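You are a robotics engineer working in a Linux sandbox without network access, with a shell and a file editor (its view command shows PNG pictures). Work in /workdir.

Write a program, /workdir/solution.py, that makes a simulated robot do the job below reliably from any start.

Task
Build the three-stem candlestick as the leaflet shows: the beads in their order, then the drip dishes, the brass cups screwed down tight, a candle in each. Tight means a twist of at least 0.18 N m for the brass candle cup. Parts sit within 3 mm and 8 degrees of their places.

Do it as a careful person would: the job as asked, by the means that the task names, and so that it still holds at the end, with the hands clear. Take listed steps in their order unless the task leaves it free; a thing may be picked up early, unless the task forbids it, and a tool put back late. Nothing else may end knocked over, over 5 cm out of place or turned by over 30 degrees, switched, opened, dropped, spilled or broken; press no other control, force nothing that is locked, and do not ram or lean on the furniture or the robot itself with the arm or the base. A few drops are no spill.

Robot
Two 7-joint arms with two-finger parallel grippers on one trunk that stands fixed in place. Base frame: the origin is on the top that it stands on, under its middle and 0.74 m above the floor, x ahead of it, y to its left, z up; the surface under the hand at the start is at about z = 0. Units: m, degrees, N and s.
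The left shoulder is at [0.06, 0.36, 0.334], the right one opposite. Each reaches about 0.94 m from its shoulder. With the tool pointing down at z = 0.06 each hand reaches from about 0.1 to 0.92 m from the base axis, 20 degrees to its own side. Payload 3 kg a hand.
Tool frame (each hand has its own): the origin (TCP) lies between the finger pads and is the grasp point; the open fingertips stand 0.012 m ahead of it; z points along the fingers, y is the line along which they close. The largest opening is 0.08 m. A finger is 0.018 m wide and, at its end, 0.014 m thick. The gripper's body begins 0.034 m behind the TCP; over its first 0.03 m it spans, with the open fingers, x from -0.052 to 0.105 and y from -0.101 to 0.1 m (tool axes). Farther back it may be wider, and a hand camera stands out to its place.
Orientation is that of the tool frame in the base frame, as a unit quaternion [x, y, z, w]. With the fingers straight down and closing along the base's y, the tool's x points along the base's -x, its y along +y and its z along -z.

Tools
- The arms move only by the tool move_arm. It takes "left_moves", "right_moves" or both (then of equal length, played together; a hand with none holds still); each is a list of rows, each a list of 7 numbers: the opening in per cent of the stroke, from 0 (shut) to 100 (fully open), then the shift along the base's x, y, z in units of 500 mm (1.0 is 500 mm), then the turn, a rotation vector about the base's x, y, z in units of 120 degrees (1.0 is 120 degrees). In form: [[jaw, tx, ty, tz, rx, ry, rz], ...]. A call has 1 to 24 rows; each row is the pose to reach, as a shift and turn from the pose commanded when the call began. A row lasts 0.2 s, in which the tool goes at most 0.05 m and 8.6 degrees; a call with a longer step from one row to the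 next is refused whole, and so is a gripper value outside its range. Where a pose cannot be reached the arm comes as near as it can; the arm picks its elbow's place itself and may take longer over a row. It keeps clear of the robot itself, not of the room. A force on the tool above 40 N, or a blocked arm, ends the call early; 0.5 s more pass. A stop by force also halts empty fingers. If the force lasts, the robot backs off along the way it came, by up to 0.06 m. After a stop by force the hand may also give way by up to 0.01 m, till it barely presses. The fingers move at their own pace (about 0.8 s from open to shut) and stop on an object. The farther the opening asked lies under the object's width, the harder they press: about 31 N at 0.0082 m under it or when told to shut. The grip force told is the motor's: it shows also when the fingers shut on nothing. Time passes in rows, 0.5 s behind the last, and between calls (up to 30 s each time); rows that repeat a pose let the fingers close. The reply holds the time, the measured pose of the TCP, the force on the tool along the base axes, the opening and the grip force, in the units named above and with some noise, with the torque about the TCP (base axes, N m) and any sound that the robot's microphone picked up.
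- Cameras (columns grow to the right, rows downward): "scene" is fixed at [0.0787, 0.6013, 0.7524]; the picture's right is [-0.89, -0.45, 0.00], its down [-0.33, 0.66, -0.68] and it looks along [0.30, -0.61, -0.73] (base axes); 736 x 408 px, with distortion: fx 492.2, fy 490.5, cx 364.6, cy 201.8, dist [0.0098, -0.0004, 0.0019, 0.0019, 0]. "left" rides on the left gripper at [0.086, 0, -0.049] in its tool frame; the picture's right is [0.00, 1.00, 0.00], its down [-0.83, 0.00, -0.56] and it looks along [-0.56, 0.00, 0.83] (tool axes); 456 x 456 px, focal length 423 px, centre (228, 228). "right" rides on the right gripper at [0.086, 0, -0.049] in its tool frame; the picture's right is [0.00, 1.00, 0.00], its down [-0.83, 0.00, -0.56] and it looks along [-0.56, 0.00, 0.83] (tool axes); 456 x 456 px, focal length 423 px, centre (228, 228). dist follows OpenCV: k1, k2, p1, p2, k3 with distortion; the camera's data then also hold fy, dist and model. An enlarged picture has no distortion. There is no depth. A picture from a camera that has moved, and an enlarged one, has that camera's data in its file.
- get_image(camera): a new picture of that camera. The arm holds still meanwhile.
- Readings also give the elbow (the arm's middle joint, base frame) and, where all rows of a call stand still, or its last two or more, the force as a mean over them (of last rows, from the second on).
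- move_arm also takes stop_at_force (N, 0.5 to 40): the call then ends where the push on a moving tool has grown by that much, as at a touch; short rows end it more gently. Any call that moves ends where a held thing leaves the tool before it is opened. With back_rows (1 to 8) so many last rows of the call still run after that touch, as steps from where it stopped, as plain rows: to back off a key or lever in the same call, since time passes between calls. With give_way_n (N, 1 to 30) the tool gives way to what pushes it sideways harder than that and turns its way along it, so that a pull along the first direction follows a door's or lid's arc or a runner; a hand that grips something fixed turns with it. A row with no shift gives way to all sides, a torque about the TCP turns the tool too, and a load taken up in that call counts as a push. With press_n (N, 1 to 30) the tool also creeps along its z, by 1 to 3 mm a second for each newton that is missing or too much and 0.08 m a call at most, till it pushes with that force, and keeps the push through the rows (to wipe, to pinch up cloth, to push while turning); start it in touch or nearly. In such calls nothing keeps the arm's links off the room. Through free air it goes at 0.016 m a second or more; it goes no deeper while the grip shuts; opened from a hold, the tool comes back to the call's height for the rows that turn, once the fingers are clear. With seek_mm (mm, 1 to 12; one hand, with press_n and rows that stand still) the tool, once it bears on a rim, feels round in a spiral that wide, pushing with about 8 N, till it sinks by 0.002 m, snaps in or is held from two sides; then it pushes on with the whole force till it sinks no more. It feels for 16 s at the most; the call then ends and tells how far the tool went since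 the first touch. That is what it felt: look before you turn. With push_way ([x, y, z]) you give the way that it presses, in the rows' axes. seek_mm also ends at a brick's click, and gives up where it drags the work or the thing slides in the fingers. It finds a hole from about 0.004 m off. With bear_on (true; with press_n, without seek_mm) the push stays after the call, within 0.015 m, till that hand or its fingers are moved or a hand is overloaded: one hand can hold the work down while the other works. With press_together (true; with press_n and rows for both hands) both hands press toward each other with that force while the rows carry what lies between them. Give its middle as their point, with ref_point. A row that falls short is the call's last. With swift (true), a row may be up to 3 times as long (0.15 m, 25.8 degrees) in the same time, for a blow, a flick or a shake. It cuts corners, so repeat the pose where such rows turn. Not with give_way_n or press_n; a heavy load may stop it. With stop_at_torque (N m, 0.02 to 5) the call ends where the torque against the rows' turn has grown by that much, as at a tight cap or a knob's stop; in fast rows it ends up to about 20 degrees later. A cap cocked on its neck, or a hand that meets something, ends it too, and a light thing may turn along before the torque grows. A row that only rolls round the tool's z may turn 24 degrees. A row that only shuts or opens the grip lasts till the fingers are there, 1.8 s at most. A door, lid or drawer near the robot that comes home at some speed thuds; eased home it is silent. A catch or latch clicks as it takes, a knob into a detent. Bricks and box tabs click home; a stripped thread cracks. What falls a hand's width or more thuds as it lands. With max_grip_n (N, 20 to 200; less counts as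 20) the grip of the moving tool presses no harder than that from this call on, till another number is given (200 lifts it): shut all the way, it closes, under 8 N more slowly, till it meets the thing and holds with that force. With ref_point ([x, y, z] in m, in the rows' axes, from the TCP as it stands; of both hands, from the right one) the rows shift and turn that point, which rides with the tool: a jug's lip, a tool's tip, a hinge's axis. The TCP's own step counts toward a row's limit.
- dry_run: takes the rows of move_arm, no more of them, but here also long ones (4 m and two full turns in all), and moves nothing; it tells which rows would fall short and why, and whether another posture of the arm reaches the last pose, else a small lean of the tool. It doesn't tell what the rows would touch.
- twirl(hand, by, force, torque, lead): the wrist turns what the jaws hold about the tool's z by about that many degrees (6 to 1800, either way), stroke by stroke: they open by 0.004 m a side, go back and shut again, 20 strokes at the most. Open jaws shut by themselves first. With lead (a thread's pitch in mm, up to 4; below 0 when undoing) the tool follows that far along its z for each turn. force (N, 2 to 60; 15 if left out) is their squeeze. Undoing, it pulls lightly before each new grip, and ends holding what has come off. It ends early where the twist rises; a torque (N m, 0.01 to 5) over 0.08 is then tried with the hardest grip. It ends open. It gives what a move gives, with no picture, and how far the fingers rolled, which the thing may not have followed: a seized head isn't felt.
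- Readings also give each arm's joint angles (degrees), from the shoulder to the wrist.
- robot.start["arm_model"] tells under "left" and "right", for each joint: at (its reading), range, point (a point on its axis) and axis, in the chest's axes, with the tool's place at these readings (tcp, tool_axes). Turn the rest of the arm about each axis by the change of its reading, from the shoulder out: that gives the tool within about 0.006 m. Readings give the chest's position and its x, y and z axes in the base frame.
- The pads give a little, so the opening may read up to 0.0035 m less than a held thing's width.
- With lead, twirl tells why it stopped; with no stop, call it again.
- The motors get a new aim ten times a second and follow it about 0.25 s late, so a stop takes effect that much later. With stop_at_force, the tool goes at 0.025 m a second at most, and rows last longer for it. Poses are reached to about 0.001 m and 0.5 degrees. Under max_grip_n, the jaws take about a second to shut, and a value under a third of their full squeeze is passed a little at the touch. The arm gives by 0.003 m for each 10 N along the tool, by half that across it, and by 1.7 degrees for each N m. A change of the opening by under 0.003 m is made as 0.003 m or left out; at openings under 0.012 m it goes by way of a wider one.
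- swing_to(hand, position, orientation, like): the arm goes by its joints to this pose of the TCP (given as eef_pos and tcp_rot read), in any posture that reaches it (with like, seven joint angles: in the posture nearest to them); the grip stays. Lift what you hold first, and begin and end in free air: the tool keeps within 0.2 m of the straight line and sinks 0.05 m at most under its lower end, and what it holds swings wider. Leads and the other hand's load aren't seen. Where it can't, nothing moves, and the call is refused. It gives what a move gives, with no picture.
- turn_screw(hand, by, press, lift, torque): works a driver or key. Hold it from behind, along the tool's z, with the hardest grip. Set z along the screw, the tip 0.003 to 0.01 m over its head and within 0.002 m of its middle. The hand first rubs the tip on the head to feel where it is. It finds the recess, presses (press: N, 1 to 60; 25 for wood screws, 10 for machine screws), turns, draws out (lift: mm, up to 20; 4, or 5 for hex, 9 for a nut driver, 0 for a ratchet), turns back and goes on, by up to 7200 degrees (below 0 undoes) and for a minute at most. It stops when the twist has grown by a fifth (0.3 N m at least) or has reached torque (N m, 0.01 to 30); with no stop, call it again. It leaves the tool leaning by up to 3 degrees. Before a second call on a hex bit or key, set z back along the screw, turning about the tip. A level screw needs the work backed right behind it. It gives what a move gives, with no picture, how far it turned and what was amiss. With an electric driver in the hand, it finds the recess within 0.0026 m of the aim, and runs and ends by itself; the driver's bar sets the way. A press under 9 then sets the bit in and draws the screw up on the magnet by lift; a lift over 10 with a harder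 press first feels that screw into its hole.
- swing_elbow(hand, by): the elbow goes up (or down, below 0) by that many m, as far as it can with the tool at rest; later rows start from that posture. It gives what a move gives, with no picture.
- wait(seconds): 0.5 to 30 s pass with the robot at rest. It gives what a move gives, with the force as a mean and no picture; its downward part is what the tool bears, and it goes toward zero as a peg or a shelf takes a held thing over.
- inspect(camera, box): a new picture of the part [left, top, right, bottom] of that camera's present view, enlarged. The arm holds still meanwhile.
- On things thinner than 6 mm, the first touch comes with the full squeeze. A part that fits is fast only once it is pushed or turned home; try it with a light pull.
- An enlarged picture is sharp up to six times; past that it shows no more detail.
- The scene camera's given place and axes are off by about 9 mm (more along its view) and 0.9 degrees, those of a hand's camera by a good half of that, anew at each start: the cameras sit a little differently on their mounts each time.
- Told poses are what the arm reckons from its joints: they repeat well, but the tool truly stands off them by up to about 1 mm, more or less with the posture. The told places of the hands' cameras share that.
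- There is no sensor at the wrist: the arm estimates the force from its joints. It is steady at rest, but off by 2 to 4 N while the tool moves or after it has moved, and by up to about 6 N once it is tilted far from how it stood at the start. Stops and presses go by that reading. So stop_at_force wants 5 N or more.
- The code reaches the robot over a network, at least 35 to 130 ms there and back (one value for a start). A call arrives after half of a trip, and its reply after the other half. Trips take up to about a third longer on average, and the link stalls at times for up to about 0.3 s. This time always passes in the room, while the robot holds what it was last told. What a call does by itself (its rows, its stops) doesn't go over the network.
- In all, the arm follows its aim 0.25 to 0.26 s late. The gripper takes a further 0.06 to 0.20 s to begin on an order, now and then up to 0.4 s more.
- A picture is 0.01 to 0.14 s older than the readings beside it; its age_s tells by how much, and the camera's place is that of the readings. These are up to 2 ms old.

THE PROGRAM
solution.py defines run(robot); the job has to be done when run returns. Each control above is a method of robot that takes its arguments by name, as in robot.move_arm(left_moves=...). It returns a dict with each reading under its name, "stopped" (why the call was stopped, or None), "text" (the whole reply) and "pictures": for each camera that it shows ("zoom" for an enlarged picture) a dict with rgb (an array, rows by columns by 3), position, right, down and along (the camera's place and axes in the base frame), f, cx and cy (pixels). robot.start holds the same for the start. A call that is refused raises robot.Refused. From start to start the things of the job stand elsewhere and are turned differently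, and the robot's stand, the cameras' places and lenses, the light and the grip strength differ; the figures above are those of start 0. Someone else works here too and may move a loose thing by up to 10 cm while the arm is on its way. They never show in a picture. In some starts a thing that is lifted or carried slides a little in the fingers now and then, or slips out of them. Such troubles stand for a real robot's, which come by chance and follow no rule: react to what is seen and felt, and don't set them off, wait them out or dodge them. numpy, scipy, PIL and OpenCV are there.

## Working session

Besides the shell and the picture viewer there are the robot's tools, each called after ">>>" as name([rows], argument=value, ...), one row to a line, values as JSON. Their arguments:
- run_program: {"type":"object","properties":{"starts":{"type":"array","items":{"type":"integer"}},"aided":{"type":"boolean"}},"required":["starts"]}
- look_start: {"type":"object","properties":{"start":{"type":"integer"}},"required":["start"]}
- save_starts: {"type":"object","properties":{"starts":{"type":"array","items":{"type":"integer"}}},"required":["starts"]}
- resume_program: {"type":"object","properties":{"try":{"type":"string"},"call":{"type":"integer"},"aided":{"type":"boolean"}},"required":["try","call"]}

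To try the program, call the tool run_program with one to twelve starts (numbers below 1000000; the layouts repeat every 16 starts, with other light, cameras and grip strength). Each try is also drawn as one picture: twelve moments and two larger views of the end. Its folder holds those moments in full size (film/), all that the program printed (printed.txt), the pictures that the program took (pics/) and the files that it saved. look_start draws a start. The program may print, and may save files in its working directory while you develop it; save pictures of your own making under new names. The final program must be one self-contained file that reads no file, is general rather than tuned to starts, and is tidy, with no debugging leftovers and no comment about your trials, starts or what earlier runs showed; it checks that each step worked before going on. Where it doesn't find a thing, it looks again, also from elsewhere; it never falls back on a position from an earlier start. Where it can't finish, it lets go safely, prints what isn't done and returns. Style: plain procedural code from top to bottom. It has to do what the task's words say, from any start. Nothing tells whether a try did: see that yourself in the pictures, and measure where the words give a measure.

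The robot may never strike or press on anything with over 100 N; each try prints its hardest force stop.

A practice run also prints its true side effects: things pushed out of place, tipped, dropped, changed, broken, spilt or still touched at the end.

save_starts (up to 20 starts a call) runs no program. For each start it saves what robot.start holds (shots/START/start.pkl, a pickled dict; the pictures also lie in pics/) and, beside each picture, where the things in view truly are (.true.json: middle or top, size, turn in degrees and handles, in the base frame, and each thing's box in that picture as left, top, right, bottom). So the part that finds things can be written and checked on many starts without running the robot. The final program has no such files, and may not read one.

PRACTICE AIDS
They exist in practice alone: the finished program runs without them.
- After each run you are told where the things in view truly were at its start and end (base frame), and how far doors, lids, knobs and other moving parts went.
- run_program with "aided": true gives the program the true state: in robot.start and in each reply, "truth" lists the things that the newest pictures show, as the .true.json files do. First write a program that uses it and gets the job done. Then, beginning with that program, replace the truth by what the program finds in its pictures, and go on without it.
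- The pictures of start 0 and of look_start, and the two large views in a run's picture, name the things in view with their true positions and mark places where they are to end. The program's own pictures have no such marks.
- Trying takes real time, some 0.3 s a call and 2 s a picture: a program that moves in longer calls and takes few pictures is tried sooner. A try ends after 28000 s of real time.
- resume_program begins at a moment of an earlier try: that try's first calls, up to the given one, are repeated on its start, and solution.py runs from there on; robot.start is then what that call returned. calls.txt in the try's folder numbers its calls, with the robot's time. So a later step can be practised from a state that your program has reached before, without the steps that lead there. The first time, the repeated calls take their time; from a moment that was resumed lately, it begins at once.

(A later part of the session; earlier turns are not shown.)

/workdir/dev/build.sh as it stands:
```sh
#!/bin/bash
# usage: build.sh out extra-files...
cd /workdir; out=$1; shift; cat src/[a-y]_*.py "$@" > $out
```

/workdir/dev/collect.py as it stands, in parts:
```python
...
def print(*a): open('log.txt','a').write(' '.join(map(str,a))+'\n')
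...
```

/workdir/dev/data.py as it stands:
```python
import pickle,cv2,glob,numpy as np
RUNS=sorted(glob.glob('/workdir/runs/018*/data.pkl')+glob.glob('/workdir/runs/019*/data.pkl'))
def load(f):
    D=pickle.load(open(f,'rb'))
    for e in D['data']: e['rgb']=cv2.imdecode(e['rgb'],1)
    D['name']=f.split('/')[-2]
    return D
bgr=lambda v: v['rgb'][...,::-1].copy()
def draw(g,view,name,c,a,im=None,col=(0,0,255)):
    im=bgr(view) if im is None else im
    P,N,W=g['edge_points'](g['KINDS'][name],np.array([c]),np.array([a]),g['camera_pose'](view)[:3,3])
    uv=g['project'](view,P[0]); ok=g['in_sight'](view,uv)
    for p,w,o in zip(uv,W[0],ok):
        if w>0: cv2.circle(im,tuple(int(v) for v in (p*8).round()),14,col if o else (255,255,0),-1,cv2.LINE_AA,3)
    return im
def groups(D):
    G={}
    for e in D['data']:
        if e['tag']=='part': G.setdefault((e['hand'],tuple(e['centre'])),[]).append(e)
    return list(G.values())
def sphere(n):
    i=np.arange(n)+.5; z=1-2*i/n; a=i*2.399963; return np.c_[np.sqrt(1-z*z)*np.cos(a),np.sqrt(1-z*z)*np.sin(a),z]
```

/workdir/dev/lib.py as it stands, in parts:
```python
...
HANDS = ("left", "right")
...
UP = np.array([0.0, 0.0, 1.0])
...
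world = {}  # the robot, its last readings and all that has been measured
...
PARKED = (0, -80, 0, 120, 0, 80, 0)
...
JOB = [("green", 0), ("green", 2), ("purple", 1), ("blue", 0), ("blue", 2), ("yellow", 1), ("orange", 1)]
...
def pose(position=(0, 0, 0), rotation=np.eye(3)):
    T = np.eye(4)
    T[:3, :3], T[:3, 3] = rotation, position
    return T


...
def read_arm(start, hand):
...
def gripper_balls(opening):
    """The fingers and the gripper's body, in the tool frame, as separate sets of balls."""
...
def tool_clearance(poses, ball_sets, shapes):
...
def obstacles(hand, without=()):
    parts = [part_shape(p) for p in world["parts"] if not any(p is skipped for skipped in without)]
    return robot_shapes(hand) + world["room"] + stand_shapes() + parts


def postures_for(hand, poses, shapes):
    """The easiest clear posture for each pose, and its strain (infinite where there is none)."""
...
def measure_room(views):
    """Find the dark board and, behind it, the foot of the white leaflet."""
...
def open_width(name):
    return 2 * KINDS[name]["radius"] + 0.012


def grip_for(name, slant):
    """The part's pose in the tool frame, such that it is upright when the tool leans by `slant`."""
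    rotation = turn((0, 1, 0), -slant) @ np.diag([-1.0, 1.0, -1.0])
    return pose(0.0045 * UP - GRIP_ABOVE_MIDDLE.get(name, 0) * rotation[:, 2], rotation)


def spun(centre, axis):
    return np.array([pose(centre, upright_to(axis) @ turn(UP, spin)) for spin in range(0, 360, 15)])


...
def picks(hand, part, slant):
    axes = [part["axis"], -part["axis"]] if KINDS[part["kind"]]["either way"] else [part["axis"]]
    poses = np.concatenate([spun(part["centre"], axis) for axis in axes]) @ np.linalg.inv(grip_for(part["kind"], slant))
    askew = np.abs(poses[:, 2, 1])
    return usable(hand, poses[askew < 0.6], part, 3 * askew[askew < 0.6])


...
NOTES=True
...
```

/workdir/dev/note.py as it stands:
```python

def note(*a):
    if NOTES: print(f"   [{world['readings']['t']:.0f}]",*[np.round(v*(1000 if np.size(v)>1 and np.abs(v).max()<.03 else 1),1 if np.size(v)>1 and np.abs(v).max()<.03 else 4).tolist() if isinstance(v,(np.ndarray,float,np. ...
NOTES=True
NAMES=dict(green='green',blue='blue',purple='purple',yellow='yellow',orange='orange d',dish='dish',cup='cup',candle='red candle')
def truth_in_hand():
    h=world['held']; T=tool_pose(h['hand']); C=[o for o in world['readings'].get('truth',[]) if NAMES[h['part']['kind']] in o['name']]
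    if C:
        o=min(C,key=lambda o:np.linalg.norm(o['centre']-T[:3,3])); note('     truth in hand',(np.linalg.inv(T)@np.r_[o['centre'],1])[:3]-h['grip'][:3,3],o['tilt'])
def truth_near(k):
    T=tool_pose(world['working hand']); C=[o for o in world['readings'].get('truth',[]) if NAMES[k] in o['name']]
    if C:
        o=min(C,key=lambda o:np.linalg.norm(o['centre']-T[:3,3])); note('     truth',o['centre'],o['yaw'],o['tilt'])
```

```bash
cd /workdir && dev/build.sh dev/lib.py dev/note.py && cat > dev/t10.py <<'E'
from data import *
import time,sys
exec(open('dev/lib.py').read()); NOTES=False
np.set_printoptions(precision=3,suppress=True,linewidth=200)
cal=pickle.load(open('dev/cal.pkl','rb')); F=pickle.load(open('dev/fits.pkl','rb'))
S=pickle.load(open('shots/0/start.pkl','rb'))
world.update({'readings':dict(S),'arms':{h:read_arm(S,h) for h in HANDS},'working hand':'left'})
for h in HANDS: world['readings'][h+'_joint angles']=PARKED
print({h:world['arms'][h]['point'][0] for h in HANDS}, np.degrees(world['arms']['left']['range']))
for f in RUNS:
    D=load(f); b=D['base']; world['mount error']=cal[D['name']]; world['stand']=pose(b); world['stacks']=[[],[],[]]
    measure_room([e for e in D['data'] if e['tag']=='survey' and e['hand']=='left'])
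    P=world['parts']=[dict(kind=o['kind'],centre=o['c'],axis=o['a'] if o['tilt'] else UP,sure=True) for o in F if o['run']==D['name'] and o['kind'] in('cup','candle')]
    for n,s in JOB[:10]: world['stacks'][s].append(n)
    print(D['name'],b)
    for part in P:
        if part['kind']!='cup': continue
        print(' ',part['centre'],part['axis'])
        for hand in HANDS:
            line=''
            for slant in (-90,-60,-42,0,45,60,75,90,120,135):
                poses=spun(part['centre'],part['axis'])@np.linalg.inv(grip_for('cup',slant))
                poses=poses[(np.abs(poses[:,2,1])<.6)&(poses[:,2,2]<-.3)]
                shapes=obstacles(hand,[part]); floors=[world['room'][0],world['board']]
                things=[s for s in shapes if not any(s is f for f in floors)]
                balls=gripper_balls(open_width('cup'))
                if len(poses)==0: continue
                fl=tool_clearance(poses,balls,floors); th=tool_clearance(poses,balls,things)
                i=np.argmax(np.minimum(fl,th)); q,st=postures_for(hand,poses[i:i+1],shapes)
                line+=f' |{slant}: f{fl[i]*1000:.0f} t{th[i]*1000:.0f} s{st[0]:.1f} n{len(picks(hand,part,slant))}'
            print('    ',hand[0],line)
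E
python3 dev/t10.py 2>&1 | head -90
```

```text
{'left': array([0.06 , 0.36 , 0.334]), 'right': array([ 0.06 , -0.36 ,  0.334])} [[-164.  164.]
 [ -99.   99.]
 [-164.  164.]
 [   6.  174.]
 [-164.  164.]
 [ -33.  179.]
 [-209.  119.]]
018_start13 [0.335 0.    0.   ]
  [0.087 0.113 0.013] [ 0.052 -0.999 -0.011]
     l  |-90: f3 t11 s0.5 n0 |-60: f-8 t-11 s0.1 n0 |-42: f-1 t-7 s0.6 n0 |45: f-6 t-6 sinf n0 |60: f-0 t-12 s0.2 n0 |75: f-7 t-4 s0.4 n0 |90: f3 t7 s0.5 n0 |120: f-0 t1 sinf n0 |135: f-16 t5 s1.5 n0
     r  |-90: f3 t11 sinf n0 |-60: f-8 t-11 s0.8 n0 |-42: f-1 t-7 sinf n0 |45: f-6 t-6 sinf n0 |60: f-0 t-12 s0.7 n0 |75: f-7 t-4 sinf n0 |90: f3 t7 sinf n0 |120: f-5 t-7 sinf n0 |135: f-16 t5 sinf n0
  [0.044 0.248 0.013] [ 0.192  0.981 -0.011]
     l  |-90: f2 t-6 sinf n0 |-60: f-5 t-9 sinf n0 |-42: f-13 t-16 sinf n0 |45: f-13 t-14 sinf n0 |60: f-5 t-9 sinf n0 |75: f-4 t-4 sinf n0 |90: f2 t-6 sinf n0 |120: f-5 t-6 sinf n0 |135: f-6 t-5 sinf n0
     r  |-90: f2 t-6 sinf n0 |-60: f-5 t-9 sinf n0 |-42: f-13 t-16 sinf n0 |45: f-13 t-14 sinf n0 |60: f-5 t-9 sinf n0 |75: f-4 t-4 sinf n0 |90: f2 t-6 sinf n0 |120: f-5 t-6 s0.4 n0 |135: f-6 t-5 s1.2 n0
  [0.271 0.267 0.026] [0.995 0.097 0.003]
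     l  |-90: f2 t30 s0.6 n0 |-60: f-2 t30 s0.3 n0 |-42: f-2 t30 s0.1 n0 |45: f-2 t30 s0.1 n0 |60: f-2 t30 s0.3 n0 |75: f-0 t30 s0.9 n0 |90: f2 t30 s0.6 n0 |120: f-4 t30 s1.1 n0 |135: f-4 t15 sinf n0
     r  |-90: f2 t30 s0.1 n1 |-60: f-2 t30 s0.1 n0 |-42: f-2 t30 s0.1 n0 |45: f-2 t30 s0.1 n0 |60: f-2 t30 s0.1 n0 |75: f-0 t30 s0.1 n0 |90: f2 t30 s0.1 n1 |120: f-4 t19 sinf n0 |135: f-4 t15 sinf n0
019_start18 [0.385 0.    0.   ]
  [0.313 0.147 0.026] [ 0.292 -0.956  0.006]
     l  |-90: f4 t5 s0.2 n1 |-60: f1 t-5 s0.0 n0 |-42: f-8 t-4 s0.0 n0 |45: f-8 t-3 s0.2 n0 |60: f-6 t-4 s0.1 n0 |75: f-4 t-10 s0.2 n0 |90: f4 t8 s0.2 n0 |120: f0 t5 s0.5 n1 |135: f-0 t18 s0.6 n0
     r  |-90: f4 t5 s0.6 n1 |-60: f1 t-5 s0.1 n0 |-42: f-8 t-4 s0.4 n0 |45: f-8 t-3 s0.3 n0 |60: f-6 t-4 s0.2 n0 |75: f-4 t-10 s0.1 n0 |90: f4 t8 s0.0 n1 |120: f0 t5 s0.1 n1 |135: f-0 t18 s0.3 n0
  [0.227 0.288 0.025] [-0.828 -0.56   0.001]
     l  |-90: f3 t13 sinf n0 |-60: f-1 t-8 sinf n0 |-42: f-9 t-4 s0.9 n0 |45: f-9 t-2 sinf n0 |60: f-1 t-8 sinf n0 |75: f1 t-5 sinf n0 |90: f3 t13 s1.4 n0 |120: f-1 t29 sinf n0 |135: f-1 t11 s0.4 n0
     r  |-90: f3 t13 s0.2 n1 |-60: f-1 t-8 sinf n0 |-42: f-9 t-4 s0.9 n0 |45: f-9 t-2 sinf n0 |60: f-1 t-8 sinf n0 |75: f1 t-5 s0.6 n0 |90: f3 t13 s0.2 n1 |120: f-1 t29 s0.1 n0 |135: f-1 t11 sinf n0
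  [0.314 0.356 0.016] [0. 0. 1.]
     l  |-60: f-43 t-10 sinf n0 |-42: f-11 t30 s0.1 n0 |0: f14 t30 s0.5 n0 |45: f10 t30 s0.1 n14 |60: f-2 t30 s0.0 n0
     r  |-60: f-43 t-10 sinf n0 |-42: f-11 t30 sinf n0 |0: f14 t30 s0.1 n21 |45: f10 t30 sinf n7 |60: f-2 t30 sinf n0
019_start21 [ 0.385 -0.05   0.   ]
  [0.175 0.065 0.016] [0. 0. 1.]
     l  |-60: f-43 t-28 s1.1 n0 |-42: f-11 t3 s0.2 n0 |0: f14 t17 s0.4 n22 |45: f4 t9 s0.1 n10 |60: f-2 t7 s1.0 n0
     r  |-60: f-43 t-28 sinf n0 |-42: f-11 t3 s1.4 n0 |0: f14 t17 sinf n19 |45: f4 t9 s0.1 n11 |60: f-2 t7 sinf n0
  [0.23  0.222 0.025] [ 0.138 -0.99  -0.002]
     l  |-90: f2 t30 s0.7 n0 |-60: f-2 t30 s0.4 n0 |-42: f-2 t30 s0.1 n0 |45: f-2 t30 s0.1 n0 |60: f-2 t30 s0.4 n0 |75: f-0 t30 s0.8 n0 |90: f2 t30 s0.7 n0 |120: f-2 t-1 s2.5 n0 |135: f-4 t9 sinf n0
     r  |-90: f2 t30 s0.1 n1 |-60: f-2 t30 s0.2 n0 |-42: f-2 t30 s0.8 n0 |45: f-2 t30 s1.0 n0 |60: f-2 t30 s0.2 n0 |75: f-0 t30 s0.1 n0 |90: f2 t30 s0.1 n1 |120: f-2 t-1 sinf n0 |135: f-4 t9 sinf n0
  [0.186 0.34  0.014] [-0.923 -0.384 -0.001]
     l  |-90: f1 t-3 sinf n0 |-60: f-10 t-24 sinf n0 |-42: f-3 t-3 sinf n0 |45: f-3 t-2 sinf n0 |60: f-10 t-24 sinf n0 |75: f-1 t-11 sinf n0 |90: f-7 t-8 sinf n0 |120: f-3 t-1 sinf n0 |135: f-3 t0 s0.6 n0
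     r  |-90: f1 t-3 sinf n0 |-60: f-10 t-24 sinf n0 |-42: f-3 t-3 sinf n0 |45: f-3 t-2 sinf n0 |60: f-10 t-24 sinf n0 |75: f-1 t-11 sinf n0 |90: f-7 t-8 s0.2 n0 |120: f-3 t-1 s0.5 n0 |135: f-3 t0 sinf n0
019_start23 [0.335 0.    0.   ]
  [ 0.241 -0.007  0.026] [-0.999  0.041 -0.   ]
     l  |-90: f-9 t-1 s0.0 n0 |-60: f1 t8 s0.3 n0 |-42: f-12 t10 s1.1 n0 |45: f-12 t14 s1.0 n0 |60: f1 t11 s0.7 n0 |75: f2 t24 s0.3 n1 |90: f4 t18 s0.1 n1 |120: f1 t-8 s0.1 n0 |135: f-8 t-8 s0.1 n0
     r  |-90: f-9 t-1 s0.9 n0 |-60: f1 t8 s0.2 n0 |-42: f-12 t10 sinf n0 |45: f-12 t14 sinf n0 |60: f1 t11 sinf n0 |75: f2 t24 s0.7 n1 |90: f4 t18 s0.1 n1 |120: f1 t-8 s0.1 n0 |135: f-8 t-8 s0.1 n0
  [0.094 0.201 0.014] [ 0.177 -0.984  0.001]
     l  |-90: f-8 t-19 sinf n0 |-60: f-1 t25 sinf n0 |-42: f-2 t20 s0.2 n0 |45: f-5 t18 s0.2 n0 |60: f-1 t20 sinf n0 |75: f0 t22 sinf n0 |90: f2 t30 s1.1 n0 |120: f-12 t-5 sinf n0 |135: f-2 t-11 sinf n0
     r  |-90: f-8 t-19 s0.2 n0 |-60: f-1 t25 s0.5 n0 |-42: f-2 t20 sinf n0 |45: f-5 t18 sinf n0 |60: f-1 t20 s0.5 n0 |75: f0 t22 sinf n0 |90: f-1 t9 sinf n0 |120: f-12 t-5 sinf n0 |135: f-2 t-11 sinf n0
  [0.243 0.279 0.026] [0.077 0.997 0.001]
     l  |-90: f3 t21 sinf n0 |-60: f-1 t9 sinf n0 |-42: f-1 t6 s1.3 n0 |45: f-9 t21 s0.5 n0 |60: f-1 t9 sinf n0 |75: f1 t15 sinf n0 |90: f3 t21 sinf n0 |120: f-1 t30 s0.8 n0 |135: f-1 t30 s0.3 n0
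     r  |-90: f3 t21 s0.1 n1 |-60: f-1 t9 sinf n0 |-42: f-1 t6 sinf n0 |45: f-9 t21 sinf n0 |60: f-1 t9 sinf n0 |75: f1 t15 s0.5 n1 |90: f3 t21 s0.1 n1 |120: f-1 t30 s0.4 n0 |135: f-1 t30 s1.1 n0
019_start24 [ 0.385 -0.15   0.   ]
  [0.334 0.219 0.013] [ 0.64   0.768 -0.003]
     l  |-90: f2 t30 s0.4 n1 |-60: f-2 t30 s0.2 n0 |-42: f-2 t30 s0.1 n0 |45: f-2 t30 s0.1 n0 |60: f-2 t30 s0.2 n0 |75: f-0 t30 s0.3 n0 |90: f2 t30 s0.4 n1 |120: f-2 t30 s0.4 n0 |135: f-2 t30 s0.3 n0
     r  |-90: f2 t30 s0.0 n1 |-60: f-2 t30 s0.1 n0 |-42: f-2 t30 sinf n0 |45: f-2 t30 sinf n0 |60: f-2 t30 s0.1 n0 |75: f-0 t30 s0.1 n0 |90: f2 t30 s0.0 n1 |120: f-2 t30 s0.2 n0 |135: f-2 t30 s0.5 n0
019_start26 [ 0.385 -0.05   0.   ]
  [ 0.312 -0.098  0.026] [ 0.991 -0.136  0.003]
     l  |-90: f1 t0 s0.0 n0 |-60: f-3 t-8 s0.0 n0 |-42: f-4 t-3 s0.2 n0 |45: f-3 t-7 s0.2 n0 |60: f-3 t-8 s0.0 n0 |75: f-9 t-4 s0.0 n0 |90: f1 t0 s0.0 n0 |120: f-2 t-2 s0.3 n0 |135: f-3 t8 s0.3 n0
     r  |-90: f1 t0 s0.1 n0 |-60: f-3 t-8 s0.1 n0 |-42: f-4 t-3 s0.0 n0 |45: f-3 t-7 s0.0 n0 |60: f-3 t-8 s0.1 n0 |75: f-9 t-4 s0.3 n0 |90: f1 t0 s0.1 n0 |120: f-2 t-2 s0.3 n0 |135: f-3 t8 s0.3 n0
  [0.237 0.166 0.025] [-0.875  0.484  0.007]
     l  |-90: f4 t30 s0.6 n0 |-60: f0 t16 s1.3 n0 |-42: f-7 t12 sinf n0 |45: f-7 t-5 sinf n0 |60: f0 t-5 sinf n0 |75: f2 t16 s1.3 n1 |90: f4 t30 s0.6 n0 |120: f0 t30 s0.1 n1 |135: f-0 t2 s0.0 n0
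     r  |-90: f4 t30 s0.0 n1 |-60: f0 t-6 sinf n0 |-42: f-7 t12 sinf n0 |45: f-7 t-5 sinf n0 |60: f0 t-5 sinf n0 |75: f2 t16 sinf n0 |90: f4 t30 s0.4 n1 |120: f0 t30 s0.1 n1 |135: f-0 t2 s0.1 n0
  [0.145 0.251 0.014] [0.017 1.    0.019]
     l  |-90: f-3 t-3 sinf n0 |-60: f2 t-5 sinf n0 |-42: f-7 t-2 sinf n0 |45: f-6 t-15 sinf n0 |60: f2 t-5 sinf n0 |75: f3 t-3 sinf n0 |90: f-3 t-3 sinf n0 |120: f1 t-6 sinf n0 |135: f1 t-5 s0.5 n0
     r  |-90: f-3 t-3 s0.4 n0 |-60: f2 t-5 sinf n0 |-42: f-7 t-2 sinf n0 |45: f-6 t-15 sinf n0 |60: f2 t-5 sinf n0 |75: f3 t-3 sinf n0 |90: f-3 t-3 s0.1 n0 |120: f1 t-6 s0.4 n0 |135: f1 t-5 s1.4 n0
019_start27 [ 0.385 -0.05   0.   ]
  [0.292 0.13  0.026] [ 0.765 -0.644  0.005]
     l  |-90: f2 t30 s0.3 n1 |-60: f-9 t-3 s0.0 n0 |-42: f-2 t-7 s0.0 n0 |45: f-12 t-34 s0.0 n0 |60: f-13 t-20 s0.2 n0 |75: f-13 t-6 s0.3 n0 |90: f-6 t-2 s0.3 n0 |120: f-1 t-3 sinf n0 |135: f-10 t-2 s1.5 n0
     r  |-90: f2 t30 s0.1 n1 |-60: f-9 t-3 s0.1 n0 |-42: f-2 t-7 s0.1 n0 |45: f-12 t-34 s0.3 n0 |60: f-13 t-20 s0.1 n0 |75: f-13 t-6 s0.0 n0 |90: f-6 t-2 s0.0 n0 |120: f-1 t-3 s0.1 n0 |135: f-10 t-2 sinf n0
  [0.259 0.184 0.026] [ 0.881 -0.472  0.007]
     l  |-90: f4 t20 s0.5 n0 |-60: f1 t8 s0.1 n1 |-42: f0 t-3 s0.0 n0 |45: f-8 t6 s0.1 n0 |60: f1 t8 s0.1 n1 |75: f2 t16 s0.4 n1 |90: f4 t20 s0.7 n0 |120: f1 t16 sinf n0 |135: f-6 t2 sinf n0
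     r  |-90: f4 t20 s0.3 n1 |-60: f1 t8 s0.1 n1 |-42: f0 t-3 s0.1 n0 |45: f-8 t6 s0.1 n0 |60: f1 t8 s0.1 n1 |75: f2 t16 s0.0 n1 |90: f4 t20 s0.0 n1 |120: f1 t5 s0.6 n0 |135: f-6 t2 sinf n0
  [0.162 0.275 0.014] [-0.288 -0.958 -0.012]
     l  |-90: f4 t-6 sinf n0 |-60: f1 t-6 sinf n0 |-42: f-0 t-6 s0.6 n0 |45: f-6 t-8 s0.5 n0 |60: f1 t-6 sinf n0 |75: f2 t-6 sinf n0 |90: f4 t-6 s1.5 n0 |120: f1 t-6 sinf n0 |135: f0 t-6 sinf n0
     r  |-90: f4 t-6 s0.6 n0 |-60: f1 t-6 s0.4 n0 |-42: f-0 t-6 s0.9 n0 |45: f-6 t-8 s1.3 n0 |60: f1 t-6 s0.4 n0 |75: f2 t-6 sinf n0 |90: f4 t-6 s0.6 n0 |120: f1 t-6 sinf n0 |135: f0 t-6 sinf n0
019_start30 [0.385 0.    0.   ]
  [0.3   0.152 0.026] [-0.216 -0.976  0.007]
     l  |-90: f4 t-6 s0.3 n0 |-60: f-12 t-5 s0.0 n0 |-42: f-12 t-5 s0.1 n0 |45: f-12 t-6 sinf n0 |60: f-12 t-5 s0.6 n0 |75: f-11 t-2 s0.4 n0 |90: f4 t-6 s0.3 n0 |120: f0 t10 s0.3 n1 |135: f-1 t0 s0.3 n0
     r  |-90: f4 t-6 s0.1 n0 |-60: f-12 t-5 s0.2 n0 |-42: f-12 t-5 s0.4 n0 |45: f-12 t-6 s0.4 n0 |60: f-12 t-5 s0.2 n0 |75: f-11 t-2 s0.2 n0 |90: f4 t-6 s0.0 n0 |120: f0 t10 s0.0 n1 |135: f-1 t0 s0.1 n0
  [0.229 0.199 0.026] [-0.764  0.645  0.   ]
     l  |-90: f3 t30 s0.6 n1 |-60: f-1 t3 sinf n0 |-42: f-5 t-11 sinf n0 |45: f-5 t-9 sinf n0 |60: f3 t-2 sinf n0 |75: f4 t20 s1.8 n0 |90: f3 t30 s0.7 n0 |120: f0 t6 s0.2 n1 |135: f-3 t-3 s0.1 n0
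     r  |-90: f3 t30 s0.1 n1 |-60: f-5 t30 sinf n0 |-42: f-5 t-11 sinf n0 |45: f-5 t-9 sinf n0 |60: f3 t-2 s1.1 n0 |75: f4 t3 sinf n0 |90: f3 t30 sinf n0 |120: f0 t6 s0.1 n1 |135: f-3 t-3 s0.2 n0
  [0.239 0.312 0.026] [ 0.811  0.586 -0.001]
     l  |-90: f6 t27 s1.0 n0 |-60: f4 t30 sinf n0 |-42: f3 t30 s0.2 n1 |45: f-4 t30 s0.2 n0 |60: f4 t30 sinf n0 |75: f5 t30 sinf n0 |90: f6 t27 s1.0 n0 |120: f-4 t-4 sinf n0 |135: f3 t-3 sinf n0
     r  |-90: f6 t27 sinf n0 |-60: f4 t30 sinf n0 |-42: f3 t30 sinf n0 |45: f-4 t30 sinf n0 |60: f4 t30 sinf n0 |75: f5 t30 sinf n0 |90: f6 t27 sinf n0 |120: f-4 t-4 sinf n0 |135: f3 t-3 sinf n0
```

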